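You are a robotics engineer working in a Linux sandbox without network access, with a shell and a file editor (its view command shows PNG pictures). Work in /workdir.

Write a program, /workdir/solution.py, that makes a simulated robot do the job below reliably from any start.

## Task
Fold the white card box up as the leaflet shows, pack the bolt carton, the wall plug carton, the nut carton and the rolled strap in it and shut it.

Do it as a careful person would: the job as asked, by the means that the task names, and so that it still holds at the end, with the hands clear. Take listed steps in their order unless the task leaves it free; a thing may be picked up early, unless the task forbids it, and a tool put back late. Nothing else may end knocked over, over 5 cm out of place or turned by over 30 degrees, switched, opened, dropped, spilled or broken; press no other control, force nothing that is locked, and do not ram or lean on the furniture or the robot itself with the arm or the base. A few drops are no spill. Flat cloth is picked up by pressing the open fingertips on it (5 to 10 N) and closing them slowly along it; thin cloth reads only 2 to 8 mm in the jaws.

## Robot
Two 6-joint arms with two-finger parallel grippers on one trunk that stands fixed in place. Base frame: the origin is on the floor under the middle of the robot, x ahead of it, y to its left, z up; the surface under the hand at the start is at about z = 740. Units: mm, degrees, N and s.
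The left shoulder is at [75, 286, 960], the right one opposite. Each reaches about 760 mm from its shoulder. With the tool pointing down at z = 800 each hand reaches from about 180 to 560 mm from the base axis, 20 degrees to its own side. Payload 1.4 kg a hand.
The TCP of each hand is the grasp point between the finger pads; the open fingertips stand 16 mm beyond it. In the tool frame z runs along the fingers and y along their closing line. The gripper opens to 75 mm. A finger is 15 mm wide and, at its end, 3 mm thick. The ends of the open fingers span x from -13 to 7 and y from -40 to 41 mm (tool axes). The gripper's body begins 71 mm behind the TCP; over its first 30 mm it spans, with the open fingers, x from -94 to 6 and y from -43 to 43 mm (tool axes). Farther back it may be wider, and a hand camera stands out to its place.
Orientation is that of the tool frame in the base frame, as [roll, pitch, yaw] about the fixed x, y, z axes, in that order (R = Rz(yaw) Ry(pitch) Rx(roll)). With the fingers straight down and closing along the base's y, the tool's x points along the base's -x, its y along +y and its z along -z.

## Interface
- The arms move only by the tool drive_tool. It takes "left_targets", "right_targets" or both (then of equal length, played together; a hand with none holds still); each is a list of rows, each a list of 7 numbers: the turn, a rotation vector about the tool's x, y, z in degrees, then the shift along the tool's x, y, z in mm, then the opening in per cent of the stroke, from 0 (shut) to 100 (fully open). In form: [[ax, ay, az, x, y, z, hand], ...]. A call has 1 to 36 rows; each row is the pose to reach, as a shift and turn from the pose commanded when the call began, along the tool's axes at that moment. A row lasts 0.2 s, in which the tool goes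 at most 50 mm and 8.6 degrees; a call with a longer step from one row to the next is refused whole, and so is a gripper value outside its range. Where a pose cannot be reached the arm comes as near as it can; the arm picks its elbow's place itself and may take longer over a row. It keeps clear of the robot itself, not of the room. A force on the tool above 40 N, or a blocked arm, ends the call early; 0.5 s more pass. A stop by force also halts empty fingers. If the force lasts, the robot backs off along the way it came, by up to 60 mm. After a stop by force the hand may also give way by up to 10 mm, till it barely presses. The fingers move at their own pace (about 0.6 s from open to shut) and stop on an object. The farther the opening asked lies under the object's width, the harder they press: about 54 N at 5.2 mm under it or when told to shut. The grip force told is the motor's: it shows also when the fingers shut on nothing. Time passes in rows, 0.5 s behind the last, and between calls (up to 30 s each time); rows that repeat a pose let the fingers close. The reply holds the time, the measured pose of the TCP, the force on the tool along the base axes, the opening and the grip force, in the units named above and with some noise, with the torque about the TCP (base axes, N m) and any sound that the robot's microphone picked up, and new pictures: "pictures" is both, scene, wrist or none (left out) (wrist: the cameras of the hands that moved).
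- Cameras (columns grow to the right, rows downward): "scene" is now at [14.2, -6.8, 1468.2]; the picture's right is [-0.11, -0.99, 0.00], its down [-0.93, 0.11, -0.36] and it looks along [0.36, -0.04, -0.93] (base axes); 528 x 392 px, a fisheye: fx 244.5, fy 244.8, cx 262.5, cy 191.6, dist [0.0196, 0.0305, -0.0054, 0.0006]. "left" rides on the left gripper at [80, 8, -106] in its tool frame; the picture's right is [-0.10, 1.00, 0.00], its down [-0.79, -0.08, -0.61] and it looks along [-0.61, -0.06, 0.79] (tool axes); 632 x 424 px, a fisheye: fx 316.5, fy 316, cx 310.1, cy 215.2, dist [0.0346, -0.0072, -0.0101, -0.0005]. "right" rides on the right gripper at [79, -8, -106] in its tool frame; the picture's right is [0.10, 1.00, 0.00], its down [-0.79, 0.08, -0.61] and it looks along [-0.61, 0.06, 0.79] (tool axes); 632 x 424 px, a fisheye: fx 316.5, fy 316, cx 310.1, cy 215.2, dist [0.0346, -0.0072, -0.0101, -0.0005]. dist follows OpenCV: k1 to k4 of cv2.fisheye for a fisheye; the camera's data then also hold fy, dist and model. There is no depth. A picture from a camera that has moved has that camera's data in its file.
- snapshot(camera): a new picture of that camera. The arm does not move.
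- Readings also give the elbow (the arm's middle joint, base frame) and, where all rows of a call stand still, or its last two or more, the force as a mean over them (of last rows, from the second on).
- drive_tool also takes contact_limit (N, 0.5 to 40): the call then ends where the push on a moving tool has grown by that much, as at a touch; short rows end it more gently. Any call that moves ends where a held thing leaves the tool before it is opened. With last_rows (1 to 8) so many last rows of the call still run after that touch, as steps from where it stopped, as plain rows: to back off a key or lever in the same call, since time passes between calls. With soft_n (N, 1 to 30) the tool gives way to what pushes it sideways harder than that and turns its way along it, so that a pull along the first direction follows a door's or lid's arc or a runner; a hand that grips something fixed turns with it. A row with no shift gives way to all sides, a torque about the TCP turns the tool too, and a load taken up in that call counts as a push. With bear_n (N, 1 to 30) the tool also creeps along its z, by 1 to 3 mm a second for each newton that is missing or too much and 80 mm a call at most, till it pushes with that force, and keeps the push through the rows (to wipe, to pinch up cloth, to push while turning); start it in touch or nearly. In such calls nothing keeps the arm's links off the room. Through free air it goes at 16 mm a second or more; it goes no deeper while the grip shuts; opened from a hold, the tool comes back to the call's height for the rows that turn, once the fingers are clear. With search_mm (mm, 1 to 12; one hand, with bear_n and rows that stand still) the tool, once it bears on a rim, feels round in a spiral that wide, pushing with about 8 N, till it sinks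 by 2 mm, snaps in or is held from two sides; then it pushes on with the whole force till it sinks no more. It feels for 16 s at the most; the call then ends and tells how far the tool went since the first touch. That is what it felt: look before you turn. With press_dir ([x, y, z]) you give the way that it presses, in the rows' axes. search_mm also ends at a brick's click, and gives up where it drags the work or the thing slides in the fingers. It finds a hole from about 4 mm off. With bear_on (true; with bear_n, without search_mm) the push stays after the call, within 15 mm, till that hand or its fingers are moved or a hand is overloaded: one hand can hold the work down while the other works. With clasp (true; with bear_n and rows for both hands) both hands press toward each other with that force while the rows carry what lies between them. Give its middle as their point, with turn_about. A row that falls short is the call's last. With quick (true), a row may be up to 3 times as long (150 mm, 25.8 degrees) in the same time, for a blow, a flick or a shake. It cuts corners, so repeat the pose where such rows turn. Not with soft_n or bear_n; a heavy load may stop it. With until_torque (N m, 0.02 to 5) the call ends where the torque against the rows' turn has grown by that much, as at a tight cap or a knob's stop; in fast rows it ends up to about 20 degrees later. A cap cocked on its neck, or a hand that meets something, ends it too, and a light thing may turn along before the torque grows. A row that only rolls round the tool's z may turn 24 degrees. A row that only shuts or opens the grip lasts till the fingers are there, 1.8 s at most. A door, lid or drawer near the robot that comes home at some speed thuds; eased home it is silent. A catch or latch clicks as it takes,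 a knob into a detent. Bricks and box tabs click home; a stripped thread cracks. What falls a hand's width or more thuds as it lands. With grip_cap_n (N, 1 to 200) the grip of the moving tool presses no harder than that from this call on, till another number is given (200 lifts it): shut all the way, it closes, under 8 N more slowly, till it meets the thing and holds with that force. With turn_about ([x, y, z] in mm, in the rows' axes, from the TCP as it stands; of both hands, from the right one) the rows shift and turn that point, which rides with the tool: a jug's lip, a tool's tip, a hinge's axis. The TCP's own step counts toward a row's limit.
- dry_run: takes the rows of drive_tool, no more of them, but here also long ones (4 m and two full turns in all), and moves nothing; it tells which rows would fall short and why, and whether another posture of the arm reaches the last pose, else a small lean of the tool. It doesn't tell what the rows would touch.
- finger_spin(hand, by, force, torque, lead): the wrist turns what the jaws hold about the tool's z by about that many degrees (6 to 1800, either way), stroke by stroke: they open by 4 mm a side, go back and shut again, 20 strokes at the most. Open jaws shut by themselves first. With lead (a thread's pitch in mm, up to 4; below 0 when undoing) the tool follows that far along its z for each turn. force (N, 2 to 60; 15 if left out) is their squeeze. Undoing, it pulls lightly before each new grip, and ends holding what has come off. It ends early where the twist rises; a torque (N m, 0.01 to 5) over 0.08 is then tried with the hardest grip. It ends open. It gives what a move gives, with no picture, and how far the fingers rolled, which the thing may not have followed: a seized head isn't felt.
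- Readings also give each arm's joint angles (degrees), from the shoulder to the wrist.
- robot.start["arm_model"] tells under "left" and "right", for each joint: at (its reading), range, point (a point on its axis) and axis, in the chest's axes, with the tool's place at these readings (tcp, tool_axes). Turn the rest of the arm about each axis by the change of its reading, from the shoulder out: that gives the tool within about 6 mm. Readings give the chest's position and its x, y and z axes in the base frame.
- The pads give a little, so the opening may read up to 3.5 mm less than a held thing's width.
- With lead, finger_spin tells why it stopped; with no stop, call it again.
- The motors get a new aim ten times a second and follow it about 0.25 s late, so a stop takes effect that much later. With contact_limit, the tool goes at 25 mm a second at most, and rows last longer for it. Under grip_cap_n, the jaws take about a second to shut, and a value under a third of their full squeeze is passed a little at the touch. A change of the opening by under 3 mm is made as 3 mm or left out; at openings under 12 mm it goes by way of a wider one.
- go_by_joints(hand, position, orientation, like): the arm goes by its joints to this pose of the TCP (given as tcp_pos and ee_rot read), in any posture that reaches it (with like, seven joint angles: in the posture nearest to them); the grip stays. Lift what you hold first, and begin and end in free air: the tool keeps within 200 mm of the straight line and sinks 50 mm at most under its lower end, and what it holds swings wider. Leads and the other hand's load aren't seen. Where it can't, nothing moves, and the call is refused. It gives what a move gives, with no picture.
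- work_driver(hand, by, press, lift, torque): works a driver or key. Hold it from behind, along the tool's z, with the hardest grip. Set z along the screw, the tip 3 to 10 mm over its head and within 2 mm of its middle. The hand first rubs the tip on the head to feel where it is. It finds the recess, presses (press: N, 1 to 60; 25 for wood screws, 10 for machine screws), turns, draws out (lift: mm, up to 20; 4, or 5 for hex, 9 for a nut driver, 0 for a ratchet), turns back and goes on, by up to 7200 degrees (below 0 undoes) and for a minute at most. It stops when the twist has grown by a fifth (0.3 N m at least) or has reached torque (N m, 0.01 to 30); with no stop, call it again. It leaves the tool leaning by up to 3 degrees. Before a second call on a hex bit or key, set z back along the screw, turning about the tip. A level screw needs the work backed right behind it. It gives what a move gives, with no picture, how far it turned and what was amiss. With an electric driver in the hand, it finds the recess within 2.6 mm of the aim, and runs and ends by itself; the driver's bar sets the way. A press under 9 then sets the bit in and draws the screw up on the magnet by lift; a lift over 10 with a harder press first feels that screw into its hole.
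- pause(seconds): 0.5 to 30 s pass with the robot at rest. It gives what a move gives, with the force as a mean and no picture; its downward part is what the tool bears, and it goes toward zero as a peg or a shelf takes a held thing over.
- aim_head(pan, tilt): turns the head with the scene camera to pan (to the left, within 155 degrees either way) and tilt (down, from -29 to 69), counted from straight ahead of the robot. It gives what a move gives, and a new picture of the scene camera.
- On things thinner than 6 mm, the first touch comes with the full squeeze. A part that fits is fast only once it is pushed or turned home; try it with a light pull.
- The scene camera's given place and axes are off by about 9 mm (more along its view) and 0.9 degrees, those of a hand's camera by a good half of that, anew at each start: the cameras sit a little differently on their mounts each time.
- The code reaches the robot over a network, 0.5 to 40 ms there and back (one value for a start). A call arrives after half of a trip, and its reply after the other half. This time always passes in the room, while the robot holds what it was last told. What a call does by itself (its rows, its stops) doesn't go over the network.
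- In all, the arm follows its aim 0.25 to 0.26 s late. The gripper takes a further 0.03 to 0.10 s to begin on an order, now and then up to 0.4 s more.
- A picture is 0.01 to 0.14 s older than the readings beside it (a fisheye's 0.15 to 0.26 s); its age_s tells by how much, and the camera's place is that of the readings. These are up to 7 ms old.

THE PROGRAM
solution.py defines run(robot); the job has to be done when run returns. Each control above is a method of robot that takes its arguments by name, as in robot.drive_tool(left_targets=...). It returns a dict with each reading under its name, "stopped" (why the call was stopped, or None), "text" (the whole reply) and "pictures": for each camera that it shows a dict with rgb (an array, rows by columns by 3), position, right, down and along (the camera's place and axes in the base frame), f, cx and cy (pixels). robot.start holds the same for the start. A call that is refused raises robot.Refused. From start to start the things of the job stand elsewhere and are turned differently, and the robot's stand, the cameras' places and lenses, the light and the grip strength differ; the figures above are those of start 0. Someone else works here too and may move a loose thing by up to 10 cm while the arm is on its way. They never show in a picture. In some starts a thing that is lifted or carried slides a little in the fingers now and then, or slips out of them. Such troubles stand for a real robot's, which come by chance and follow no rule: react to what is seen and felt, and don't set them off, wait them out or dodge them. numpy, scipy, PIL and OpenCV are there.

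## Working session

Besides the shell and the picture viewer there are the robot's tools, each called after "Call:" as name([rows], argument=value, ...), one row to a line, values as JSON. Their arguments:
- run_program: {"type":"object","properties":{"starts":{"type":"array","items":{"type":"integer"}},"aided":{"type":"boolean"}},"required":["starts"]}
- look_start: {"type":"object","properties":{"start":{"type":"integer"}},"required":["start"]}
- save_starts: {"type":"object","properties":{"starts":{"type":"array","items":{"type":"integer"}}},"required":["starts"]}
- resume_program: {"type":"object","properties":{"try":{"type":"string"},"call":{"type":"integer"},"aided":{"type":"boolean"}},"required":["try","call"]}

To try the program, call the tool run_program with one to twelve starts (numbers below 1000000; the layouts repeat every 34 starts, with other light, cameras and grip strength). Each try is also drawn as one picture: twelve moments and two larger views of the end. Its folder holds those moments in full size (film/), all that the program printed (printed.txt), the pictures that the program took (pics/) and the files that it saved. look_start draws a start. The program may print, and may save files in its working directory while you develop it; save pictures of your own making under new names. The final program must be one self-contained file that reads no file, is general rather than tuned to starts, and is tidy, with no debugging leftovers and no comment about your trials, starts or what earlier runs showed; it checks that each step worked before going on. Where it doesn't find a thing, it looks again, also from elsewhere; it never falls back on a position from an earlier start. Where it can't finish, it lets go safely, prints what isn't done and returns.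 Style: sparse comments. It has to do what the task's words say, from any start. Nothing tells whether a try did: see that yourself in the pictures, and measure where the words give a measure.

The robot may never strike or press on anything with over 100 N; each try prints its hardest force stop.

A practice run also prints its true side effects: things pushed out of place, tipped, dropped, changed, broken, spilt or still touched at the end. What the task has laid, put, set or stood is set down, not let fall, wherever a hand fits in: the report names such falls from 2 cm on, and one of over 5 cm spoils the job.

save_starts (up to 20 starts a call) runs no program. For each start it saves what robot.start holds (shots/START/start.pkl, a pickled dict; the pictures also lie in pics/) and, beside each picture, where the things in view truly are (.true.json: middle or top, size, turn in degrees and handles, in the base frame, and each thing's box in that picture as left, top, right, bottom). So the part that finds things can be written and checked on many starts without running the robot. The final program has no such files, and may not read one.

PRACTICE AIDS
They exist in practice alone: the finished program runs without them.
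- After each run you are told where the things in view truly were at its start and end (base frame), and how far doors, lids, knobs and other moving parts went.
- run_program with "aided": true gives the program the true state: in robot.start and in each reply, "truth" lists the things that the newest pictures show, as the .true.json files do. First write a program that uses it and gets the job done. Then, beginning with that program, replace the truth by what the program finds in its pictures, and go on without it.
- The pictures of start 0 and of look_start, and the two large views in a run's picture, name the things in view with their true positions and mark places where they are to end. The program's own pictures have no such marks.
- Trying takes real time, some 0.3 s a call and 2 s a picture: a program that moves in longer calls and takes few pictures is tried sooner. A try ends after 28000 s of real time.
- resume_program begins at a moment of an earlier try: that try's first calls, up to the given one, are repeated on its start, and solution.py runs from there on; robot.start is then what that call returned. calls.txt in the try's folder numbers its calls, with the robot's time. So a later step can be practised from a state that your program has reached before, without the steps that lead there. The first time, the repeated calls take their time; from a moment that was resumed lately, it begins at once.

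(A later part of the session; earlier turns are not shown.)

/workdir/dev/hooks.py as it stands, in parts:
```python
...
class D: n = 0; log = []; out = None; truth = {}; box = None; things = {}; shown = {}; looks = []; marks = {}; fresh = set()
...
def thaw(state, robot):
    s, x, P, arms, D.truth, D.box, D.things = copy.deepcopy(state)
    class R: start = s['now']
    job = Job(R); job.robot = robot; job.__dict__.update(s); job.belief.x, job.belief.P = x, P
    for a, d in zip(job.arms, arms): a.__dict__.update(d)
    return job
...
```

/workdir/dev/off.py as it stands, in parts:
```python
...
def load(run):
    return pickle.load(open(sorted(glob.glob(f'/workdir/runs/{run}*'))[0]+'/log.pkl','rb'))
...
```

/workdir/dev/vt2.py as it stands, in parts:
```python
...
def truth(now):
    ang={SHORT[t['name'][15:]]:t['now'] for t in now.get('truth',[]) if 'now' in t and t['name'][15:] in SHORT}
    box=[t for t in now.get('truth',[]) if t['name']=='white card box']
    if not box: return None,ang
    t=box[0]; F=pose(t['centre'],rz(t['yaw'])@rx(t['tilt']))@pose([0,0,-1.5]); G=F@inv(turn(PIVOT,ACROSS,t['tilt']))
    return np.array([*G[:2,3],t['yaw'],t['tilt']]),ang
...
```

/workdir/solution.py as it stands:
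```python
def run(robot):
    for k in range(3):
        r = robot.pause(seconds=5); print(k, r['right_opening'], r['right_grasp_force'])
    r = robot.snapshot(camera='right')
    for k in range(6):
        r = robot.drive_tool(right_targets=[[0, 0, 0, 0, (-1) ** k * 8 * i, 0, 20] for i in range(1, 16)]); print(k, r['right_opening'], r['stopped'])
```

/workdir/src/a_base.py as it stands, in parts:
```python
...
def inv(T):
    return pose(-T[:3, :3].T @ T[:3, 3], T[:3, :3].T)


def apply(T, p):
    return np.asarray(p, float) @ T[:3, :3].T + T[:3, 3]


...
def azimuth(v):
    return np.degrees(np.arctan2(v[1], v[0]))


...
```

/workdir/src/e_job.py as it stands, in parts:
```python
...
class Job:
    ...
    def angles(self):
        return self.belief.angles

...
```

```bash
cd /workdir && cat src/d_sight.py
```

```text
NAMES = list(PANELS)
PARENT = np.array([NAMES.index(PANELS[name][0] or name) for name in NAMES])
SLOTS = [np.array([(s * 38, -72), (s * 38, -67), (s * 74, -67), (s * 74, -72)][::s], float) for s in (1, -1)]
CORNER = np.array([-170, -200])


def label_map():
    """Which panel each square millimetre of the flat blank belongs to, -1 for none."""
    labels = np.full((530, 341), -1, np.int32)
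    for k, name in enumerate(NAMES):
        cv2.fillPoly(labels, [np.int32((PANELS[name][3] - CORNER) * 16)], k, shift=4)
    return labels


LABELS = label_map()


def label_at(p):
    i = np.clip(np.nan_to_num(p[..., :2] - CORNER).round(), 0, [340, 529]).astype(int)
    return LABELS[i[..., 1], i[..., 0]]


def make_edges(length=16):
    """Short pieces of the blank's cut edges and creases."""
    rows = []
    for k, name in enumerate(NAMES):
        parent, at, axis, outline = PANELS[name]
        for ring in [outline] + SLOTS * (parent is None):
            for a, b in zip(ring, np.roll(ring, -1, 0)):
                size = np.linalg.norm(b - a)
                if size < 9:
                    continue
                t, n = (b - a) / size, int(np.ceil(size / length))
                out = np.array([t[1], -t[0]])
                for s in (np.arange(n) + 0.5) / n:
                    p = a + t * (1.5 + s * (size - 3))
                    other = label_at(p + 1.6 * out) if ring is outline else -1
                    if other < 0 or NAMES[other] == parent:
                        rows.append([k, other >= 0, *p, CARD / 2, *(t * (size - 3) / n / 2), 0, *out, 0])
    rows = np.array(rows)
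    return rows[:, 0].astype(int), rows[:, 1] > 0, rows[:, 2:5], rows[:, 5:8], rows[:, 8:]


EDGE_PANEL, EDGE_CREASE, EDGE_AT, EDGE_HALF, EDGE_OUT = make_edges()


def carried_by(name):
    return [name] + [n for k in NAMES if PANELS[k][0] == name for n in carried_by(k)]


EDGE_ON = {name: np.isin(EDGE_PANEL, [NAMES.index(n) for n in carried_by(name)]) for name in NAMES}


def first_card(eye, points, poses, *skip):
    """The first panel along each ray from the eye through the points (-1 for none), and how far off it is."""
    rays = points - eye
    rays /= np.linalg.norm(rays, axis=1)[:, None]
    first, nearest = np.full(len(points), -1), np.full(len(points), np.inf)
    for k, T in enumerate(poses):
        e, d = (eye - T[:3, 3]) @ T[:3, :3], rays @ T[:3, :3]
        t = (CARD / 2 - e[2]) / (d[:, 2] + 1e-9)
        hit = (t > 0) & (t < nearest) & (label_at(e + t[:, None] * d) == k)
        for panels in skip:
            hit &= panels != k
        first[hit], nearest[hit] = k, t[hit]
    return first, nearest


def tucked_away(angles):
    """Marks the panels that lie out of sight between or behind others."""
    names = []
    if angles['wall'] > 75 and angles['top'] + angles['inner'] > 160:
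        names += ['near front ear', 'far front ear']
    if angles['back'] > 75 and angles['lid'] > 80:
        names += ['near wing', 'far wing', 'near back ear', 'far back ear', 'flap', 'inner']
    return np.isin(NAMES, names)


def sample(image, uv, outside):
    return map_coordinates(image, [uv[..., 1], uv[..., 0]], order=1, cval=outside)


RIM = 1.09
FAINT = 0.045
NEUTRAL = 0.35
# Logarithms of red over green and of blue over green, counted from white.
COLOURS = {'card': (0, 0), 'board': (-0.22, -0.1), 'wood': (0.2, -0.38), 'chipboard': (0.36, -0.85),
           'bolt carton': (-0.38, 0.45), 'wall plug carton': (0.15, -1.2), 'nut carton': (0.85, -0.12),
           'rolled strap': (0.68, -1.0)}


class View(Camera):
    """A picture made ready for finding the card's edges in it."""

    def __init__(self, pic, arm):
        super().__init__(pic)
        self.arm, self.name, self.read = arm, arm.h if arm else 'scene', self.T
        self.grey = cv2.GaussianBlur(self.rgb[..., 2].astype(np.float32), (0, 0), 0.7) + 12
        level = np.log(cv2.GaussianBlur(self.rgb.astype(np.float32), (0, 0), 0.8) + 6)
        self.hue, self.warmth = level[..., [0, 2]] - level[..., 1:2], level[..., 0] - level[..., 2]
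        if arm:
            self.on_tool, self.bare = inv(read_pose(arm.job.now, arm.h)) @ self.T, arm.joints - arm.zero

    def mask(self, balls):
        """Notes where the robot hides the view."""
        hidden = np.zeros(self.grey.shape, np.uint8)
        q = apply(inv(self.T), balls[:, :3])
        far = np.linalg.norm(q, axis=1)
        keep = (far > np.maximum(1.1 * balls[:, 3], 60)) & (q[:, 2] > 0.15 * far)
        for (u, v), r in zip(self.pixel(q[keep]), np.arcsin(balls[keep, 3] / far[keep]) * self.f[0]):
            cv2.circle(hidden, (int(u), int(v)), int(1.1 * r + 2), 1, -1)
        rgb = self.rgb.astype(int)
        dark = (rgb.max(2) < 0.42 * np.percentile(rgb.max(2), 92)) & (rgb[..., 0] < 1.3 * rgb[..., 2] + 6)
        dark = cv2.dilate(cv2.morphologyEx(dark.astype(np.uint8), cv2.MORPH_OPEN, np.ones((7, 7))), np.ones((5, 5)))
        near = cv2.dilate(hidden, np.ones((31, 31)))
        v, u = np.indices(hidden.shape)
        rim = np.hypot(u - self.c[0], v - self.c[1]) > RIM * self.f[0]
        self.hidden = (hidden | (dark & near) | rim).astype(np.float32)

    def edges(self, frame, angles):
        """The pieces of edge that should show: index, place, pixel, half length and normal in pixels, and
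        whether it is known that the normal points to the darker side."""
        poses, eye = np.array(list(unfold(frame, angles).values())), self.T[:3, 3]
        bend = np.array([angles.get(n, 0) for n in NAMES])[EDGE_PANEL]
        i = np.flatnonzero((~EDGE_CREASE | (bend > 30)) & ~tucked_away(angles)[EDGE_PANEL])
        own, crease = EDGE_PANEL[i], EDGE_CREASE[i]
        joined = np.where(crease, PARENT[own], own)
        p, half, out = (np.einsum('nij,nj->ni', poses[own, :3, :3], x[i]) for x in (EDGE_AT, EDGE_HALF, EDGE_OUT))
        p += poses[own, :3, 3]
        far = np.linalg.norm(eye - p, axis=1)
        across = np.cross(half, eye - p)
        across *= (np.sign((across * out).sum(1)) / (np.linalg.norm(across, axis=1) + 1e-9))[:, None]
        beyond = first_card(eye, p + across * (3 + far / 150)[:, None], poses)[0]
        # Faces are the brighter the more they look upward, and a cut edge is dark.
        side = np.sign(((eye - poses[:, :3, 3]) * poses[:, :3, 2]).sum(1))
        face = poses[:, :3, 2] * side[:, None]
        lighter = np.where(beyond < 0, 1, face[own, 2] - face[beyond, 2])
        cut = ~crease & ((out * (eye - p)).sum(1) > 0.25 * far)
        sure, sign = cut | (np.abs(lighter) > 0.45), np.where(lighter < -0.45, -1, 1)
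        corner = (face[own] + face[joined]) / np.maximum(1 + (face[own] * face[joined]).sum(1), 0.5)[:, None]
        p = p + CARD / 2 * np.where((side[own] == side[joined])[:, None], corner * np.where(cut, sign, 1)[:, None], across)
        clear = first_card(eye, p, poses, own, joined)[1] > far - 3
        uv = self.project(p)
        t = self.project(p + half) - uv
        size = np.linalg.norm(t, axis=1)
        normal = t[:, ::-1] * [1, -1] / (size[:, None] + 1e-9)
        normal *= (sign * np.sign(((self.project(p + across) - uv) * normal).sum(1)))[:, None]
        ok = clear & (sure | ~crease) & (size > 0.8) & (sample(self.hidden, uv, 1) < 0.5)
        return [x[ok] for x in (i, p, uv, t, normal, sure)]

    def contrast(self, uv, t, normal, sure, reach):
        """Offsets along the normals and the step in brightness at each; NaN where it is hidden."""
        s = np.arange(-reach - 1, reach + 1.01, 0.5)
        q = uv[:, None, None] + s[:, None, None] * normal[:, None, None] + np.linspace(-1, 1, 7)[:, None] * t[:, None, None]
        level, warmth = (sample(image, q, 1).mean(2) for image in (self.grey, self.warmth))
        step = (level[:, :-4] - level[:, 4:]) / np.maximum(level[:, :-4], level[:, 4:])
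        step = np.where(sure[:, None], np.maximum(step + 0.6 * (warmth[:, 4:] - warmth[:, :-4]), -0.35 * step), np.abs(step))
        hidden = sample(self.hidden, q[:, :, ::3], 1).max(2) > 0.1
        return s[2:-2], np.where(hidden[:, :-4] | hidden[:, 4:], np.nan, step)

    def support(self, t, sure, step):
        """What each step in brightness tells for an edge there, or against it."""
        worth = np.minimum(np.linalg.norm(t, axis=1) / 5, 1) * np.where(sure, 1, 0.4)
        return np.nan_to_num(np.clip(step / np.where(sure, 0.28, 0.18)[:, None], 0, 1) - NEUTRAL) * worth[:, None]

    def whitest(self):
        """Hue of the palest things in view."""
        blue, usable = self.rgb[..., 2], (self.hidden == 0) & (self.rgb.max(2) < 250)
        return np.median(self.hue[usable & (blue >= np.percentile(blue[usable], 95))], 0)

    def likeness(self, name):
        """1 where the picture has that thing's colour, -1 where it has another, 0 where it is hidden."""
        gaps = {k: np.linalg.norm(self.hue - self.white - np.float32(c), axis=2) for k, c in COLOURS.items()}
        own = gaps.pop(name)
        like = np.clip((np.min(list(gaps.values()), 0) - own) / 0.12, -1, 1)
        like[self.rgb.max(2) < (0.4 if name == 'card' else 0.12) * np.percentile(self.rgb.max(2), 95)] = -1
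        if name in ITEMS:
            like = cv2.morphologyEx(like, cv2.MORPH_CLOSE, np.ones((7, 7) if self.arm else (3, 3)))
        return (like * (1 - self.hidden)).astype(np.float32)

    def match(self, like, shape, at, reach, cell, yaws, rim):
        """Best place for a shape (sets of points, each a convex piece) on the level plane through `at`:
        gives its score, from -1 to 1, and its pose."""
        eye = self.T[:3, 3]
        z = at[2] + min(ITEM_HEIGHT, np.median(np.vstack(shape)[:, 2]))

        def shadow(p):
            return (eye + (p - eye) * (z - eye[2]) / np.minimum(p[:, 2:] - eye[2], -20) - at)[:, :2] / cell
        shadows = [[shadow(apply(pose(at, rz(yaw)), piece)) for piece in shape] for yaw in yaws]
        m, n = int(max(np.abs(np.vstack(s)).max() for s in shadows) + rim / cell) + 2, int(reach / cell)
        x, y = np.meshgrid(*[np.arange(-m - n, m + n + 1) * cell] * 2)
        flat = sample(like, self.project(np.stack([at[0] + x, at[1] + y, z + 0 * x], -1)), 0)
        best = -1, None
        for yaw, pieces in zip(yaws, shadows):
            inside = np.zeros((2 * m + 1,) * 2, np.float32)
            for piece in pieces:
                cv2.fillConvexPoly(inside, cv2.convexHull(np.int32((piece + m) * 16)), 1, shift=4)
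            around = cv2.dilate(inside, cv2.getStructuringElement(cv2.MORPH_ELLIPSE, (2 * int(rim / cell) + 1,) * 2)) - inside
            scores = cv2.matchTemplate(flat, (inside / inside.sum() - around / around.sum()) / 2, cv2.TM_CCORR)
            _, score, _, (i, j) = cv2.minMaxLoc(scores)
            if score > best[0]:
                best = score, pose(at + [(i - n) * cell, (j - n) * cell, 0], rz(yaw))
        return best

    def find(self, name, shape, at, reach, cell, yaws, rim):
        """A coarse match, then a fine one."""
        like = self.likeness(name)
        _, T = self.match(like, shape, np.asarray(at, float), reach, cell, yaws, rim)
        near = yaw_of(T) + np.linspace(-1, 1, 9) * (yaws[1] - yaws[0]) if len(yaws) > 1 else yaws
        return self.match(like, shape, T[:3, 3], 8 * cell, cell / 2.5, near, rim)

    def fingertip(self, guess):
        """Pixel of the dark fingertip's end near the guess, or None."""
        u, v = np.int32(guess) - [24, 26]
        window = cv2.resize(self.rgb[v:v + 56, u:u + 48].max(2).astype(np.float32), None, fx=4, fy=4,
                            interpolation=cv2.INTER_CUBIC)
        dark, light = np.percentile(window, [5, 60])
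        _, labels, stats, _ = cv2.connectedComponentsWithStats((window < (dark + light) / 2).astype(np.uint8))
        if light < 2.5 * dark or len(stats) < 2:
            return None
        k = 1 + stats[1:, 4].argmax()
        top = stats[k, 1]
        columns = np.flatnonzero(labels[min(top + 12, 223)] == k)
        if top > 4 and 27 <= len(columns) <= 40:
            return np.array([u + columns.mean() / 4 - 0.375, v + top / 4 - 0.5])


SLACK = np.array([0.1, 0.13, 0.16, 0.4, 0.4, 0.4])
PIVOT = np.array([0, -78.0, 0])


class Belief:
    """Where the box is, how it is folded, and how far off the arms' readings and the cameras' mounts are."""

    def __init__(self):
        spreads = {'box': [1, 1, 1], 'tilt': [0.05], 'bench': [3], 'scene mount': [5, 5, 7, 0.7, 0.7, 0.7]}
        for h in HANDS:
            spreads.update({h + ' zero': [1, 1, 1, 1.8, 1.8, 2.5], h + ' slack': SLACK,
                            h + ' mount': [3, 3, 4, 0.4, 0.4, 0.4]})
        spreads.update({name: [0.3] for name in NAMES[1:]})
        ends = np.cumsum([len(s) for s in spreads.values()])
        self.index = {k: np.arange(e - len(s), e) for (k, s), e in zip(spreads.items(), ends)}
        self.x = np.zeros(ends[-1])
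        self.P = np.diag(np.concatenate(list(spreads.values())) ** 2.0)
        self['bench'] = 740

    def __getitem__(self, key):
        x = self.x[self.index[key]]
        return x if len(x) > 1 else x[0]

    def __setitem__(self, key, value):
        self.x[self.index[key]] = value

    def spread(self, key):
        return np.sqrt(self.P.diagonal()[self.index[key]])

    def copy(self):
        twin = Belief()
        twin.x, twin.P = self.x.copy(), self.P.copy()
        return twin

    def reset(self, key, value, spread):
        i = self.index[key]
        self.x[i], self.P[i], self.P[:, i] = value, 0, 0
        self.P[i, i] = np.square(spread)

    def loosen(self, key, spread, keep=1.0):
        i = self.index[key]
        self.x[i] *= keep
        self.P[i] *= keep
        self.P[:, i] *= keep
        self.P[i, i] += np.square(spread)

    @property
    def footing(self):
        x, y, yaw = self['box']
        return pose([x, y, self['bench']], rz(yaw))

    @property
    def frame(self):
        return self.footing @ turn(PIVOT, ACROSS, self['tilt'])

    @property
    def angles(self):
        return {name: self[name] for name in NAMES[1:]}

    def aim_view(self, view):
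        """Puts the view's camera where it is believed to be. Gives the motions that its unknowns stand for."""
        T, moves, h = view.read, [], view.name
        if view.arm:
            tool, pts, axes = view.arm.chain.fk(view.bare + self[h + ' zero'] + self[h + ' slack'])
            T = tool @ view.on_tool
            moves = [(i, p, a) for k in (' zero', ' slack') for i, p, a in zip(self.index[h + k], pts, axes)]
        view.T = T = T @ pose(self[h + ' mount'][:3], rot(self[h + ' mount'][3:]))
        return moves + list(zip(self.index[h + ' mount'], [None] * 3 + [T[:3, 3]] * 3, [*T[:3, :3].T] * 2))

    def slopes(self, view, moves, p, normal, i=None):
        """How far each point moves along its normal in the picture with each unknown."""
        uv = view.project(p)
        g = np.stack([((view.project(p + 0.1 * e) - uv) * normal).sum(1) * 10 for e in np.eye(3)], 1)

        def slope(at, axis):
            return g @ axis if at is None else np.radians((np.cross(axis, p - at) * g).sum(1))
        J = np.zeros((len(p), len(self.x)))
        for k, at, axis in moves:
            J[:, k] = -slope(at, axis)
        if i is not None:
            F = self.footing
            J[:, self.index['box']] = np.c_[g[:, :2], slope(F[:3, 3], UP)]
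            J[:, self.index['tilt'][0]] = slope(apply(F, PIVOT), F[:3, 0])
            J[:, self.index['bench']] = g[:, 2:]
            for name, T in list(unfold(self.frame, self.angles).items())[1:]:
                _, at, axis, _ = PANELS[name]
                J[:, self.index[name][0]] = EDGE_ON[name][i] * slope(apply(T, at), T[:3, :3] @ axis)
        return J

    def fit_fingers(self, view):
        """Learns where a hand's camera sits from the tips of its open fingers."""
        for side in (-1, 1):
            moves = self.aim_view(view)[-6:]
            mount = self[view.name + ' mount']
            p = apply(view.T @ inv(view.on_tool @ pose(mount[:3], rot(mount[3:]))), [[6.5, side * 40, 16]] * 2)
            guess = view.project(p[0])
            seen = view.fingertip(guess)
            if seen is not None:
                J = self.slopes(view, moves, p, np.eye(2))
                weight = np.linalg.inv(J @ self.P @ J.T + 0.8 * np.eye(2))
                if (seen - guess) @ weight @ (seen - guess) < 16:
                    gain = self.P @ J.T @ weight
                    self.x, self.P = self.x + gain @ (seen - guess), self.P - gain @ J @ self.P

    def measure(self, views, reach):
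        """For all pieces of edge in view: slopes, offsets, steps in brightness, support and distance."""
        parts = []
        for view in views:
            moves = self.aim_view(view)
            i, p, uv, t, normal, sure = view.edges(self.frame, self.angles)
            s, step = view.contrast(uv, t, normal, sure, reach)
            parts.append((self.slopes(view, moves, p, normal, i), np.nan_to_num(step), view.support(t, sure, step),
                          np.linalg.norm(p - view.T[:3, 3], axis=1)))
        return s, *(np.concatenate(x) for x in zip(*parts))

    def fit(self, views):
        """Fits the model's edges to the pictures: a random search first, then least squares.
        Gives the support found and the share of the edges that showed."""
        x0, weight, random = self.x.copy(), np.linalg.inv(self.P), np.random.default_rng(0)
        P, reach = self.P, np.inf
        while reach > 9:
            J = self.measure(views, 1)[1]
            if len(J) < 6:
                self.x = x0
                return 0.0, 0.0
            reach = int(np.clip(3 * np.percentile(np.sqrt(((J @ P) * J).sum(1)), 85), 4, min(90, reach / 2)))
            s, J, _, support, _ = self.measure(views, reach)
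            best, widths = np.zeros((1, len(x0))), np.maximum(reach / np.array([4, 8, 14]), 1.2)
            for width in widths:
                d = np.arange(-int(3 * width), int(3 * width) + 1)[None] / 2
                table = grey_dilation(support, structure=-0.35 * (d / width) ** 2)
                table[:, [0, -1]] = 0
                draws = random.normal(size=(2400, len(x0))) @ np.linalg.cholesky(P).T
                dx = np.vstack([best, np.resize(best, draws.shape) + draws * random.uniform(0.3, 1.3, (2400, 1))])
                k = np.clip((dx @ J.T - s[0]) * 2 + 0.5, 0, len(s) - 1).astype(int)
                off = self.x - x0 + dx
                score = table[np.arange(len(J)), k].sum(1) - 0.5 * ((off @ weight) * off).sum(1) * 0.35
                best, P = dx[np.argsort(-score)[:12]], self.narrowed(weight, J, width)
            self.x, P = self.x + best[0], self.narrowed(weight, J, 1.5 * widths[-1])
        for reach in (5, 3, 2.5):
            s, J, step, support, far = self.measure(views, np.ceil(reach))
            peak = (step >= np.roll(step, 1, 1)) & (step >= np.roll(step, -1, 1)) & (step > FAINT)
            peak[:, [0, -1]] = False
            k = (peak * np.sqrt(np.clip(step, 0, 0.5)) * np.maximum(0, 1 - 0.6 * (s / reach) ** 2)).argmax(1)
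            n = np.flatnonzero(k > 0)
            a, b, c = (step[n, k[n] + d] for d in (-1, 0, 1))
            J, miss = J[n], s[k[n]] + 0.25 * (a - c) / (a - 2 * b + c - 1e-9)
            noise = np.hypot(reach / 4, 200 / far[n]) * np.clip(0.15 / b, 1, 2)
            dx = np.zeros(len(x0))
            for soft in (9, 3, 1.5, 1):
                w = 1 / (noise ** 2 + (miss - J @ dx) ** 2 / soft)
                P = np.linalg.inv(weight + (J.T * w) @ J)
                dx = P @ (J.T @ (w * miss) - weight @ (self.x - x0))
            self.x = self.x + dx
        self.P = (P + P.T) / 2
        total, share = self.judge(views)
        return total - 0.17 * (self.x - x0) @ weight @ (self.x - x0), share

    @staticmethod
    def narrowed(weight, J, width):
        P = np.linalg.inv(weight + J.T @ J * 4 / (len(J) * width ** 2))
        return (P + P.T) / 2

    def judge(self, views):
        total, most = 0.0, 1e-9
        for view in views:
            self.aim_view(view)
            _, _, uv, t, normal, sure = view.edges(self.frame, self.angles)
            step = view.contrast(uv, t, normal, sure, 1.5)[1]
            total += view.support(t, sure, step).max(1).sum()
            most += view.support(t, sure, step * 0 + 1).max(1).sum()
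        return total, total / most
```

```bash
cd /workdir && cat dev/mk.sh dev/exp.sh dev/off.py dev/lg.py; ls runs | tail -30; cat /tmp/g.py
```

```text
#!/bin/sh
# mk.sh [until] [run step] : development build
cd /workdir; cat src/?_*.py dev/hooks.py > solution.py
echo "UNTIL = '$1'" >> solution.py
if [ -n "$2" ]; then r=$(basename $(ls -d runs/$2* | head -1)); echo "RESUME = ('$r', '$3')" >> solution.py; python3 -c "
import pickle; print('resume', '$r', pickle.load(open('runs/$r/state.pkl','rb'))['$3'][0])"; else echo "RESUME = None" >> solution.py; fi
echo "WATCH = '$4'" >> solution.py; python3 -c "import solution"
#!/bin/sh
# exp.sh run call file : runs file's exp(job) from the state after the look that ended at that call
cd /workdir; r=$(basename $(ls -d runs/$1* | head -1)); cat src/?_*.py dev/hooks.py $3 > solution.py
cat >> solution.py <<F

def run(robot):
    D.out = open('notes.txt', 'w'); D.log, D.looks, D.shown, D.marks = [], [], {}, {}
    L, K = pickle.load(open('/workdir/runs/$r/log.pkl', 'rb')); D.n = $2
    job = thaw(next(k for k in K if k['n'] == $2)['after'], robot)
    try: exp(job)
    except Exception as e: note('FAILED', traceback.format_exc()); print('FAILED', repr(e))
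    save()
F
python3 -c "import solution"; echo resume $r $2
"""offline replay helpers for the new logs"""
import sys,glob,pickle,time,numpy as np
sys.path.insert(0,'/workdir')
exec(''.join(open(f).read() for f in sorted(glob.glob('/workdir/src/?_*.py')))+open('/workdir/dev/hooks.py').read())
_v=open('/workdir/dev/vt2.py').read(); exec(_v[_v.index('def truth'):_v.index('def make_view')]+_v[_v.index('def draw'):_v.index('def old_logs')])
D.out=sys.stdout
def load(run):
    return pickle.load(open(sorted(glob.glob(f'/workdir/runs/{run}*'))[0]+'/log.pkl','rb'))
class Replay:
    """serves logged pictures from call n on"""
    class Refused(Exception): pass
    def __init__(s,L,n): s.L=[l for l in L if l['n']>n]
    def snapshot(s,camera):
        for l in s.L:
            if l['name']!='snapshot': break
            if camera in l['now']['pictures']: return {**l['now'],'text':''}
        raise Failed('no such picture')
def job_at(L,K,n):
    """job as of just before the picture of call n"""
    k=next((k for k in K if k['n0']<n<=k['n']),None)
    if k: job=thaw(k['state'],Replay(L,k['n0'])); D.n=k['n0']; return job,k
    k=[k for k in K if k['n']<n][-1]; job=thaw(k['after'],Replay(L,n-1)); D.n=n-1
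    for l in L:
        if k['n']<l['n']<n: job.now.update(l['now']); last=l
    for a in job.arms:
        if not last['push'][a.h].any(): a.resync()
    return job,None
"""lg.py run from to : per-call listing"""
import sys,glob,pickle,numpy as np
sys.path.insert(0,'/workdir')
exec(open('/workdir/src/a_base.py').read())
np.set_printoptions(suppress=True,linewidth=200,precision=0)
d=sorted(glob.glob(f'/workdir/runs/{sys.argv[1]}*'))[0]; L,K=pickle.load(open(d+'/log.pkl','rb'))
S={'left side':'ns','right side':'fs','left front ear':'nfe','right front ear':'ffe','left back ear':'nbe','right back ear':'fbe','front wall':'wall','wall top':'top','inner wall':'inner','back wall':'back','lid':'lid','lid flap':'flap','left lid wing':'nw','right lid wing':'fw'}
keys=sys.argv[5].split(',') if len(sys.argv)>5 else S.values()
hs=[h for h in HANDS if h[0] in (sys.argv[4] if len(sys.argv)>4 else 'lr')]
f=lambda v:' '.join('%.0f'%x for x in v)
for l in L:
    if not int(sys.argv[2])<=l['n']<=int(sys.argv[3]): continue
    r=l['now']; out=[l['n'],l['name'][:5],l['at'][:26]]
    if 'left_tcp_pos' in r:
        F=inv(l['frame'])
        for h in hs: out.append(f"{h[0]}: at[{f(apply(F@l['tool'][h],[0,0,16]))}] err[{f(F[:3,:3]@(l['tool'][h][:3,3]-l['want'][h][:3,3]))}] F[{f(F[:3,:3]@r[h+'_wrist_force'])}] gap {r[h+'_opening']:.1f}")
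    if r.get('pictures'): out+=list(r['pictures'])+[f"{S[t['name'][15:]]}={t['now']:.0f}" for t in r.get('truth',[]) if 'now' in t and S.get(t['name'][15:]) in keys]
    if r.get('heard'): out.append(r['heard'])
    if r.get('stopped'): out.append(r['stopped'][:50])
    print(*out)
069_start8
070_start8
071_start8
072_start8
073_start8
074_start8
075_start8
076_start8
077_start1
077_start10
077_start27
077_start8
078_start37
078_start43
078_start46
078_start54
078_start55
078_start58
078_start60
078_start64
079_start58
080_start100
080_start101
080_start68
080_start70
080_start72
080_start73
080_start81
080_start84
081_start70
import glob,pickle,numpy as np
for d in sorted(glob.glob('/workdir/runs/07[78]*')+glob.glob('/workdir/runs/080*')):
    L,K=pickle.load(open(d+'/log.pkl','rb')); out=[]
    for i,l in enumerate(L):
        if l['at'].startswith('grip<carry') and l['opening']['right']<16 or l['at'].startswith('grip<carry') and L[i+1]['at'].startswith(('ferry','carry')) and 'right_opening' in L[i+1]['now'] and L[i+1]['now']['right_grasp_force']>10:
            out.append('/'.join('%.1f'%x['now']['right_opening'] for x in L[i:i+6] if 'right_opening' in x['now'] and x['now']['right_grasp_force']>10)+'(%.0f)'%L[i]['now']['right_grasp_force'])
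    print(d[14:],*[o for o in dict.fromkeys(out) if o[:2] in('46','47','48','49','50','51')])
```

```bash
cd /workdir && cat dev/hooks*.py 2>/dev/null | head -150; ls dev
```

```text
# ---- development hooks
import pickle, os, copy, time, traceback, sys
np.set_printoptions(suppress=True, linewidth=220, precision=1)
SHORT = {'left side': 'near side', 'right side': 'far side', 'left front ear': 'near front ear', 'right front ear': 'far front ear', 'left back ear': 'near back ear', 'right back ear': 'far back ear', 'front wall': 'wall', 'wall top': 'top', 'inner wall': 'inner', 'back wall': 'back', 'lid': 'lid', 'lid flap': 'flap', 'left lid wing': 'near wing', 'right lid wing': 'far wing'}
def abbr(k): return k if ' ' not in k else ''.join(w[0] for w in k.split())
WATCH = ''
class D: n = 0; log = []; out = None; truth = {}; box = None; things = {}; shown = {}; looks = []; marks = {}; fresh = set()
def note(*a):
    D.out.write(f'[{D.n}] ' + ' '.join(str(x) for x in a) + '\n'); D.out.flush()
def where(skip=2):
    f, names = sys._getframe(skip), []
    while f and f.f_code.co_name not in ('run', 'dev_run'):
        if f.f_code.co_name not in ('<lambda>', 'insist', 'look', 'call', 'send', 'move', 'play', 'act') and not f.f_code.co_name.startswith('dev_'): names.append(f.f_code.co_name)
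        f = f.f_back
    return '<'.join(names[:3])
def freeze(job):
    s = {k: v for k, v in job.__dict__.items() if k not in ('robot', 'arms', 'left', 'right', 'views', 'belief', 'now')}
    s['now'] = {k: v for k, v in job.now.items() if k not in ('pictures', 'truth')}
    return copy.deepcopy((s, job.belief.x, job.belief.P, [{k: v for k, v in a.__dict__.items() if k not in ('job', 'chain')} for a in job.arms], D.truth, D.box, D.things))
def thaw(state, robot):
    s, x, P, arms, D.truth, D.box, D.things = copy.deepcopy(state)
    class R: start = s['now']
    job = Job(R); job.robot = robot; job.__dict__.update(s); job.belief.x, job.belief.P = x, P
    for a, d in zip(job.arms, arms): a.__dict__.update(d)
    return job
_call, _look, _spot, _rows, _travel, _send = Job.call, Job.look, Job.spot, Arm.rows, Job.travel, Arm.send
def dev_call(job, control, **k):
    r = _call(job, control, **k); D.n += 1
    for t in r.get('truth', []) if r.get('pictures') else []:
        if 'now' in t: D.truth[SHORT.get(t['name'][15:], t['name'])] = t['now']; D.fresh.add(SHORT.get(t['name'][15:]))
        elif t['name'] == 'white card box':
            G = pose(t['centre'], rz(t['yaw']) @ rx(t['tilt'])) @ pose([0, 0, -1.5]) @ inv(turn(PIVOT, ACROSS, t['tilt'])); D.box = np.array([*G[:2, 3], t['yaw'], t['tilt']])
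        else: D.things[t['name']] = t
    for l in r['text'].split('\n'):
        if 'out of reach' in l or l.startswith(('heard', 'stopped')): note('  !!', where(), l[:150])
    if r.get('stopped') == 'stopped by force': note('  !!', where(), 'late stop', r.get('stops so far'))
    D.log.append(dict(n=D.n, name=control, at=where(), now={k: v for k, v in r.items() if k not in ('text',)}, cmd={a.h: a.cmd for a in job.arms}, want={a.h: a.goal for a in job.arms}, tool={a.h: a.tool for a in job.arms}, push={a.h: a.push for a in job.arms}, frame=job.frame, opening={a.h: a.opening for a in job.arms}))
    if WATCH and control == 'drive_tool' and where().split('<')[0] == WATCH.split(':')[0]:
        for c in WATCH.split(':')[1:]: dev_call(job, 'snapshot', camera=c)
    return r
def dev_look(job, *cams, **k):
    state, n0 = freeze(job), D.n; D.fresh = set(); t = time.time()
    job.views = []
    try: _look(job, *cams, **k)
    finally:
        D.looks.append(dict(n0=n0, n=D.n, state=state, cams=cams, args=k, after=freeze(job), at=where()))
        report(job, ''.join(v.name[0] for v in job.views))
_view = Job.view
def dev_view(job, c):
    v = _view(job, c); job.views = getattr(job, 'views', [])[-3:] + [v]; return v
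Job.view = dev_view
def report(job, cams):
    b = job.belief; q = b.judge(job.views); est = np.r_[b['box'], b['tilt']]; bits = []
    for name in NAMES[1:]:
        tr = D.truth.get(name) if name in D.fresh else None
        if abs(b[name] - D.shown.get(name, 0)) > 2.5 or tr is not None and abs(tr - b[name]) > 4:
            bits.append(f'{abbr(name)}={b[name]:.0f}' + (f'({tr:.0f})' + '*' * int(abs(tr - b[name]) > 6) if tr is not None else '')); D.shown[name] = b[name]
    note(where(3), cams, 'q %.0f %.2f' % q, est.round().astype(int), 'err', (est - D.box) if D.box is not None else '', *bits)
def dev_spot(job, name, view, at, reach):
    ok = _spot(job, name, view, at, reach); t = D.things.get(name); T = job.items.get(name)
    note(where(), 'spot', name, view.name, ok and T[:3, 3].round(), ok and t and ('err', T[:3, 3] + 11 * UP - t['centre'], round((yaw_of(T) - t['yaw'] + 90) % 180 - 90), 'tilt', t.get('tilt')))
    return ok
def dev_rows(arm, *a):
    rows = _rows(arm, *a); worst = np.full(5, 999.); other = arm.other.beads(); q = arm.readings; blocks = arm.job.blocks(); held = [b for n, b in zip([0] * (len(blocks) - len(arm.job.items)) + list(arm.job.items), blocks) if not n or not any(k in where() for k in ('carry', 'pull', 'shut', 'close'))]
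    for G, gap in rows[::2] + rows[-1:]:
        q, _ = arm.chain.ik(G, q); balls = arm_beads(arm.chain, q + arm.zero, gap)
        worst = np.minimum(worst, [q[2], bead_gap(balls, other), min((q - arm.chain.lo).min(), (arm.chain.hi - q).min()), plate_gap(balls), block_gap(balls, held)])
    if (worst < [30, 15, 1, 4, 3]).any(): note('  LOW elbow/gap/limit/plate/block', where(), arm.h, worst, q)
    return rows
Job.call, Job.look, Job.spot, Arm.rows = dev_call, dev_look, dev_spot, dev_rows
def save():
    pickle.dump(D.marks, open('state.pkl', 'wb')); pickle.dump((D.log, D.looks), open('log.pkl', 'wb'))
real_run, real_job = run, Job
class Until(Exception): pass
def run(robot):
    global Job, STEPS
    D.out = open('notes.txt', 'w'); first = 0; D.n, D.log, D.looks, D.truth, D.box, D.things, D.shown, D.marks = 0, [], [], {}, None, {}, {}, {}
    all_steps = STEPS; names = [s.__name__ for s, _ in STEPS]
    if RESUME:
        D.marks = pickle.load(open(f'/workdir/runs/{RESUME[0]}/state.pkl', 'rb')); first = names.index(RESUME[1])
        D.n, state = D.marks[RESUME[1]]; job = thaw(state, robot); D.marks = {k: v for k, v in D.marks.items() if k in names[:first]}
        Job = lambda robot: job
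    def wrap(step):
        def dev_run(job):
            D.marks.setdefault(step.__name__, (D.n, freeze(job))); note('==', step.__name__, 'clock', job.now['clock'])
            if step.__name__ == UNTIL: raise Until
            try: step(job)
            except Exception as e:
                note('FAILED', repr(e), '' if isinstance(e, Failed) else traceback.format_exc()); print('FAILED in', step.__name__, repr(e)); raise
            if step.__name__ == 'shut': print('all steps done'); note('DONE')
        return dev_run
    STEPS = [(wrap(s), w) for s, w in all_steps[first:]]
    try: real_run(robot)
    except Until: pass
    except Exception: note('FAILED', traceback.format_exc()); print('CRASH')
    finally: Job, STEPS = real_job, all_steps
    save()
arm.py
base.py
bel0.pkl
cal.pkl
devbot.py
devlib.py
exp.sh
exp0.py
exp1.py
exp10.py
exp11.py
exp12.py
exp13.py
exp14.py
exp15.py
exp16.py
exp17.py
exp18.py
exp19.py
exp2.py
exp20.py
exp21.py
exp22.py
exp23.py
exp3.py
exp4.py
exp5.py
exp6.py
exp7.py
exp8.py
exp9.py
fake.py
fits0.pkl
hooks.py
hsearch.py
layouts.pkl
lg.py
lib1.py
lib2.py
lib3.py
lib4.py
lib5.py
m_starts.py
mk.sh
model.py
off.py
plan.py
pv.py
show.py
sight.py
sm.py
sub.py
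t_arm.py
t_cal.py
t_cal2.py
t_cal3.py
t_find.py
t_fit0.py
t_fr.py
t_fr2.py
t_grip.py
t_h1.py
t_k.py
t_kin.py
t_lay.py
t_p1.py
t_p2.py
t_pk.py
t_r1.py
t_reach.py
t_rect.py
t_sh.py
t_tip.py
t_v1.py
t_v2.py
t_v3.py
t_w.py
t_w2.py
t_w3.py
t_w4.py
t_w5.py
t_w6.py
t_w7.py
vt.py
vt2.py
```

```bash
cd /workdir && cat > /tmp/g.py <<'E'
import glob,pickle,numpy as np,sys
exec(open('/workdir/src/a_base.py').read())
np.set_printoptions(suppress=True,linewidth=200,precision=1)
for d in sorted(sum([glob.glob('/workdir/runs/'+p+'*') for p in sys.argv[1:]],[])):
    L,K=pickle.load(open(d+'/log.pkl','rb')); tr={}
    for i,l in enumerate(L):
        for t in l['now'].get('truth',[]) if l['now'].get('pictures') else []: tr[t['name']]=t
        if l['at'].startswith('grip<carry') and l['now']['right_grasp_force']>10 and 44<l['now']['right_opening']<56:
            gs=[]
            for x in L[i:i+9]:
                if 'right_opening' in x['now']:
                    if x['now']['right_grasp_force']<10: break
                    gs.append('%.1f'%x['now']['right_opening'])
            t=tr['rolled strap']; T=l['tool']['right']; c=apply(inv(T),t['centre'])
            print(d[14:],l['n'],'/'.join(gs),'F %.0f'%l['now']['right_grasp_force'],'centre in tool',c,'lean %.0f'%np.degrees(np.arccos(-T[2,2])),'jaw-yaw %.0f'%((azimuth(T[:,1])-t['yaw']+180)%360-180), 'ytilt %.1f'%np.degrees(T[2,1]), 'dz %.1f'%(T[2,3]-t['centre'][2]))
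print(t)
E
python3 /tmp/g.py 077 078 079 080
```

```text
077_start1 305 49.1/49.1/49.1/49.1 F 51 centre in tool [ 8.1 -5.1  3.8] lean 36 jaw-yaw -74 ytilt 0.2 dz 7.8
077_start10 334 49.9/49.9/49.9/49.9 F 52 centre in tool [-5.3 -2.4 13.5] lean 20 jaw-yaw 112 ytilt -0.4 dz 10.9
077_start27 313 45.0/45.0/45.0/45.0 F 59 centre in tool [-7.7  4.8 15.7] lean 32 jaw-yaw 171 ytilt 0.5 dz 9.2
077_start8 364 45.0/45.0/45.0/45.0 F 54 centre in tool [-23.9   7.5  21. ] lean 24 jaw-yaw 11 ytilt -0.2 dz 9.7
078_start37 346 45.0/45.0/45.0/45.0 F 60 centre in tool [-2.9  2.7 11.9] lean 20 jaw-yaw 13 ytilt -0.3 dz 10.2
078_start43 317 45.2/45.2/45.2/45.2 F 59 centre in tool [-6.6 10.2 14.7] lean 28 jaw-yaw 18 ytilt 0.1 dz 9.9
078_start46 289 45.4/45.4/45.4/45.4 F 58 centre in tool [-14.6   4.   16.4] lean 20 jaw-yaw -160 ytilt 0.2 dz 10.5
078_start54 362 45.4/45.4/45.4/45.4 F 54 centre in tool [-8.9  3.9 15. ] lean 24 jaw-yaw 4 ytilt -0.2 dz 10.2
078_start55 358 45.1/45.1/45.1/45.1 F 54 centre in tool [-5.1 -3.6 16.2] lean 24 jaw-yaw 24 ytilt 0.3 dz 12.8
078_start58 303 48.6/48.6/48.6/48.6 F 60 centre in tool [-0.8  4.6 11.7] lean 20 jaw-yaw 128 ytilt -0.5 dz 10.8
078_start60 313 44.8/44.8/44.8/44.8 F 56 centre in tool [13.5 -4.5 12.5] lean 34 jaw-yaw 166 ytilt 2.4 dz 18.1
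078_start64 313 48.4/48.4/48.4/48.4 F 57 centre in tool [-1.7 -7.9 12.1] lean 20 jaw-yaw -85 ytilt 0.4 dz 10.9
080_start100 366 45.6/45.6/45.6/45.6 F 51 centre in tool [ 3.9 -9.1  7.6] lean 20 jaw-yaw -0 ytilt -0.2 dz 8.4
080_start101 326 45.5/45.5/45.5/45.5/45.5 F 54 centre in tool [-1.1 14.8  8.9] lean 32 jaw-yaw 159 ytilt -0.5 dz 7.1
080_start68 294 45.4/45.4/45.4/45.4 F 54 centre in tool [ 4.3 -2.1  8.8] lean 24 jaw-yaw 163 ytilt -0.4 dz 9.7
080_start70 282 47.2/47.2 F 51 centre in tool [-0.  -0.2 13.4] lean 36 jaw-yaw -84 ytilt 0.1 dz 10.8
080_start70 292 49.3/49.3/49.3/49.3 F 52 centre in tool [  1.3 -18.2  15.3] lean 37 jaw-yaw 77 ytilt 0.0 dz 13.1
080_start72 288 45.4/45.4/45.4/45.4/45.4 F 60 centre in tool [ 7.4 -8.9  6.2] lean 20 jaw-yaw 137 ytilt -0.5 dz 8.3
080_start73 319 49.3/49.3/49.3/49.3/49.3 F 55 centre in tool [-7.2 -2.  13.8] lean 24 jaw-yaw -118 ytilt 0.2 dz 9.7
080_start81 293 45.0/45.0/45.0/45.0 F 57 centre in tool [-9.   1.4 15.2] lean 20 jaw-yaw 173 ytilt -0.1 dz 11.3
080_start84 323 45.0/45.0/45.0/45.0 F 58 centre in tool [ 1.5  2.1 10.1] lean 32 jaw-yaw 167 ytilt 0.0 dz 9.3
{'name': 'fittings box leaflet', 'centre': [785.0, 85.0, 883.0], 'size': [420.0, 145.0, 287.0], 'yaw': -90.0, 'tilt': 0, 'foot_top_z': [740.0, 1027.0]}
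```

```bash
cd /workdir && ls runs/080_start70 | head -20; cat runs/080_start70/printed.txt | cut -c1-400 | head -20; python3 dev/lg.py 080_start70 278 296 r | cut -c1-220; sed -n 280,288p runs/080_start70/calls.txt | cut -c1-200
```

```text
calls.txt
film
film.png
log.pkl
notes.txt
pics
printed.txt
solution.py
state.pkl
FAILED in pack Failed('the box is out of reach')
FAILED in shut Failed('the box has been moved')
FAILED in shut Failed('the front wall could not be gripped')
FAILED in shut Failed('the front wall could not be gripped')
FAILED in shut Failed('the front wall could not be gripped')
Stopped: the front wall could not be gripped. Not done: shutting the lid.
278 snaps view<search_item<pack right flap=57 fw=85 lid=26 top=87 wall=90 ns=89 inner=92
279 drive travel<hover<carry r: at[-184 -226 72] err[-2 -0 -3] F[0 -1 1] gap 74.9
280 snaps view<hover<carry right flap=57 fw=85 lid=26 top=87 wall=90 ns=89 inner=92
281 drive carry<pack r: at[-190 -231 19] err[-2 -0 -1] F[-1 1 1] gap 74.9
282 drive grip<carry<pack r: at[-188 -231 18] err[-1 0 -2] F[-0 0 1] gap 47.2
283 drive ferry<carry<pack r: at[-184 -231 58] err[4 -0 1] F[-0 1 -1] gap 47.2
284 drive ferry<carry<pack r: at[27 -104 83] err[-35 -81 0] F[-1 0 0] gap 15.0 stopped in row 33 (right hand): the held thing lef
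285 drive back_off<pack r: at[26 -103 84] err[0 0 1] F[0 -0 -0] gap 29.0
286 drive back_off<pack r: at[13 -106 118] err[-1 -1 -2] F[1 -0 -1] gap 29.0
287 snaps view<check<pack right top=87 wall=90 inner=92 nfe=90 fs=89 ns=89 flap=57 fw=85 fbe=88
288 drive travel<hover<carry r: at[51 -111 58] err[-4 2 -4] F[-4 -1 2] gap 74.9
289 go_by anchor<travel<hover r: at[52 -114 59] err[-3 -1 -4] F[-3 -0 1] gap 74.9
290 snaps view<hover<carry right top=87 wall=90 inner=92 fs=89 ns=89 flap=57 fw=85 fbe=88 nbe=88
291 drive carry<pack r: at[59 -117 10] err[2 0 2] F[-2 -2 5] gap 74.9
292 drive grip<carry<pack r: at[59 -117 9] err[1 0 1] F[-3 -2 2] gap 49.3
293 drive ferry<carry<pack r: at[60 -116 85] err[2 0 1] F[-1 0 -2] gap 49.3
294 drive ferry<carry<pack r: at[63 -24 84] err[-0 0 -0] F[-5 -2 0] gap 49.3
295 snaps view<carry<pack right top=86 inner=94 wall=90 fs=89 fbe=87 ns=89 back=30 fw=85 nbe=88 flap=57
296 snaps view<carry<pack scene top=86 inner=94 wall=90 fs=89 fbe=87 ns=89 back=30 fw=85 nbe=88 flap=57 lid=27
280 618.8 s snapshot
281 622.5 s drive_tool
282 624.5 s drive_tool
283 625.6 s drive_tool
284 633.2 s drive_tool
285 634.7 s drive_tool
286 635.8 s drive_tool
287 635.9 s snapshot
288 638.9 s drive_tool
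```

```bash
cd /workdir && cat > /tmp/t.py <<'E'
import glob,pickle,numpy as np,sys
exec(open('/workdir/dev/off.py').read())
for d in sorted(sum([glob.glob('/workdir/runs/'+p+'*') for p in sys.argv[1:]],[])):
    L,K=pickle.load(open(d+'/log.pkl','rb'))
    for k in K:
        if k['at'].startswith('tuck_flap'):
            j=thaw(k['after'],None); tr=dict(D.truth); e=np.r_[j.belief['box']]-D.box[:3]; F=inv(j.frame); e=np.r_[(F[:3,:3]@[*e[:2],0])[:2],e[2]]
            s=f"{d[14:]:13s} {k['n']} est b/l/f %.0f %.0f %.0f"%tuple(j.angles[n] for n in('back','lid','flap'))+" true %.0f %.0f %.0f"%tuple(tr[n] for n in('back','lid','flap'))+f" boxerr {e.round(0)}"
            ls=[l for l in L if k['n']<l['n']<=k['n']+5 and l['at'].startswith('tuck_flap')]
            l=ls[1]; 
            s+=f" R {apply(F@l['tool']['right'],TIP).round()} F {(F[:3,:3]@l['now']['right_wrist_force']).round()} L {apply(F@l['tool']['left'],TIP).round()}"
            k2=next((x for x in K if x['n']>k['n']),None); j=thaw(k2['after'],None)
            s+=" -> est %.0f %.0f %.0f"%tuple(j.angles[n] for n in('back','lid','flap'))+" true %.0f %.0f %.0f"%tuple(D.truth[n] for n in('back','lid','flap'))
            print(s)
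E
python3 /tmp/t.py 077 078 080 | sed 's/\. / /g; s/\.\]/]/g; s/  */ /g'
```

```text
077_start1 383 est b/l/f 90 59 59 true 90 58 57 boxerr [-5 12 2] R [ -4 -47 63] F [-1 -5 5] L [-4 60 47] -> est 87 77 91 true 87 84 92
077_start10 401 est b/l/f 91 60 59 true 90 60 58 boxerr [-3 4 0] R [ -3 -48 64] F [-0 -5 5] L [-5 60 48] -> est 87 77 91 true 87 83 93
077_start27 399 est b/l/f 91 56 61 true 90 56 58 boxerr [-1 1 -0] R [ -4 -47 63] F [-1 -4 2] L [-2 57 48] -> est 89 76 84 true 87 83 93
077_start8 390 est b/l/f 93 56 63 true 90 59 58 boxerr [ -0 -11 -2] R [ -4 -49 61] F [ 0 -4 3] L [-3 59 48] -> est 90 74 84 true 87 83 93
078_start37 372 est b/l/f 89 59 61 true 90 58 58 boxerr [-0 0 1] R [ -3 -48 64] F [-1 -5 4] L [-3 61 48] -> est 87 77 91 true 87 84 92
078_start43 343 est b/l/f 90 59 60 true 90 58 58 boxerr [ 9 -6 -1] R [ -4 -47 63] F [-1 -6 5] L [-1 60 48] -> est 87 77 91 true 87 83 93
078_start46 368 est b/l/f 89 59 61 true 90 57 58 boxerr [-3 -5 -1] R [ -4 -48 62] F [-3 -5 5] L [-3 60 48] -> est 89 75 89 true 87 84 93
078_start54 388 est b/l/f 90 59 62 true 90 58 58 boxerr [-4 -0 0] R [ -4 -48 64] F [-5 -7 4] L [-3 60 48] -> est 89 75 98 true 87 83 93
078_start55 384 est b/l/f 90 58 59 true 90 56 58 boxerr [2 3 0] R [ -2 -48 62] F [ 0 -4 4] L [-4 59 49] -> est 90 74 94 true 87 83 93
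078_start58 362 est b/l/f 90 59 60 true 90 58 58 boxerr [ 1 -1 0] R [ -4 -48 64] F [-1 -5 5] L [-4 60 48] -> est 89 75 97 true 87 83 93
078_start60 394 est b/l/f 91 61 62 true 90 61 58 boxerr [ 6 -4 -1] R [ -5 -48 62] F [-0 -4 3] L [-3 60 46] -> est 91 74 87 true 87 83 93
078_start64 373 est b/l/f 92 61 59 true 90 62 57 boxerr [ 6 -6 -2] R [ -5 -51 63] F [-2 -8 8] L [-4 61 45] -> est 87 88 91 true 87 86 92
080_start100 392 est b/l/f 91 58 60 true 90 58 58 boxerr [3 8 1] R [ -3 -47 63] F [-2 -6 5] L [-1 59 47] -> est 88 76 78 true 87 88 91
080_start100 405 est b/l/f 88 66 72 true 87 88 91 boxerr [-2 9 2] R [ -4 -41 68] F [ 0 -1 3] L [-1 61 50] -> est 88 76 94 true 88 94 86
080_start101 399 est b/l/f 93 57 63 true 90 59 58 boxerr [ 7 -10 -2] R [ -4 -49 62] F [-1 -5 4] L [-3 58 48] -> est 90 75 84 true 87 83 93
080_start68 366 est b/l/f 93 56 61 true 90 58 58 boxerr [-1 7 1] R [ -5 -48 62] F [-0 -4 4] L [-3 58 47] -> est 90 75 86 true 87 83 93
080_start70 383 est b/l/f 89 61 61 true 90 58 57 boxerr [-10 13 3] R [ -6 -59 60] F [ 0 -14 9] L [-4 67 44] -> est 90 88 90 true 87 86 49
080_start70 420 est b/l/f 96 69 43 true 90 74 40 boxerr [-8 22 2] R [ -8 -43 67] F [-1 -1 4] L [-2 47 81] -> est 90 88 92 true 91 86 31
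080_start72 365 est b/l/f 91 57 61 true 90 57 59 boxerr [12 0 -0] R [ -6 -48 62] F [ 0 -6 4] L [-3 58 49] -> est 90 74 98 true 87 83 93
080_start73 394 est b/l/f 90 56 59 true 90 56 58 boxerr [-1 1 0] R [ -3 -48 62] F [-1 -5 4] L [-3 59 49] -> est 88 77 92 true 87 83 93
080_start81 375 est b/l/f 90 58 59 true 90 56 58 boxerr [-1 0 0] R [ -4 -48 63] F [-1 -5 4] L [-3 60 48] -> est 90 74 94 true 87 83 93
080_start84 405 est b/l/f 92 54 61 true 90 55 59 boxerr [6 2 0] R [ -3 -47 63] F [ 1 -3 4] L [-3 58 48] -> est 91 74 93 true 87 84 93
```

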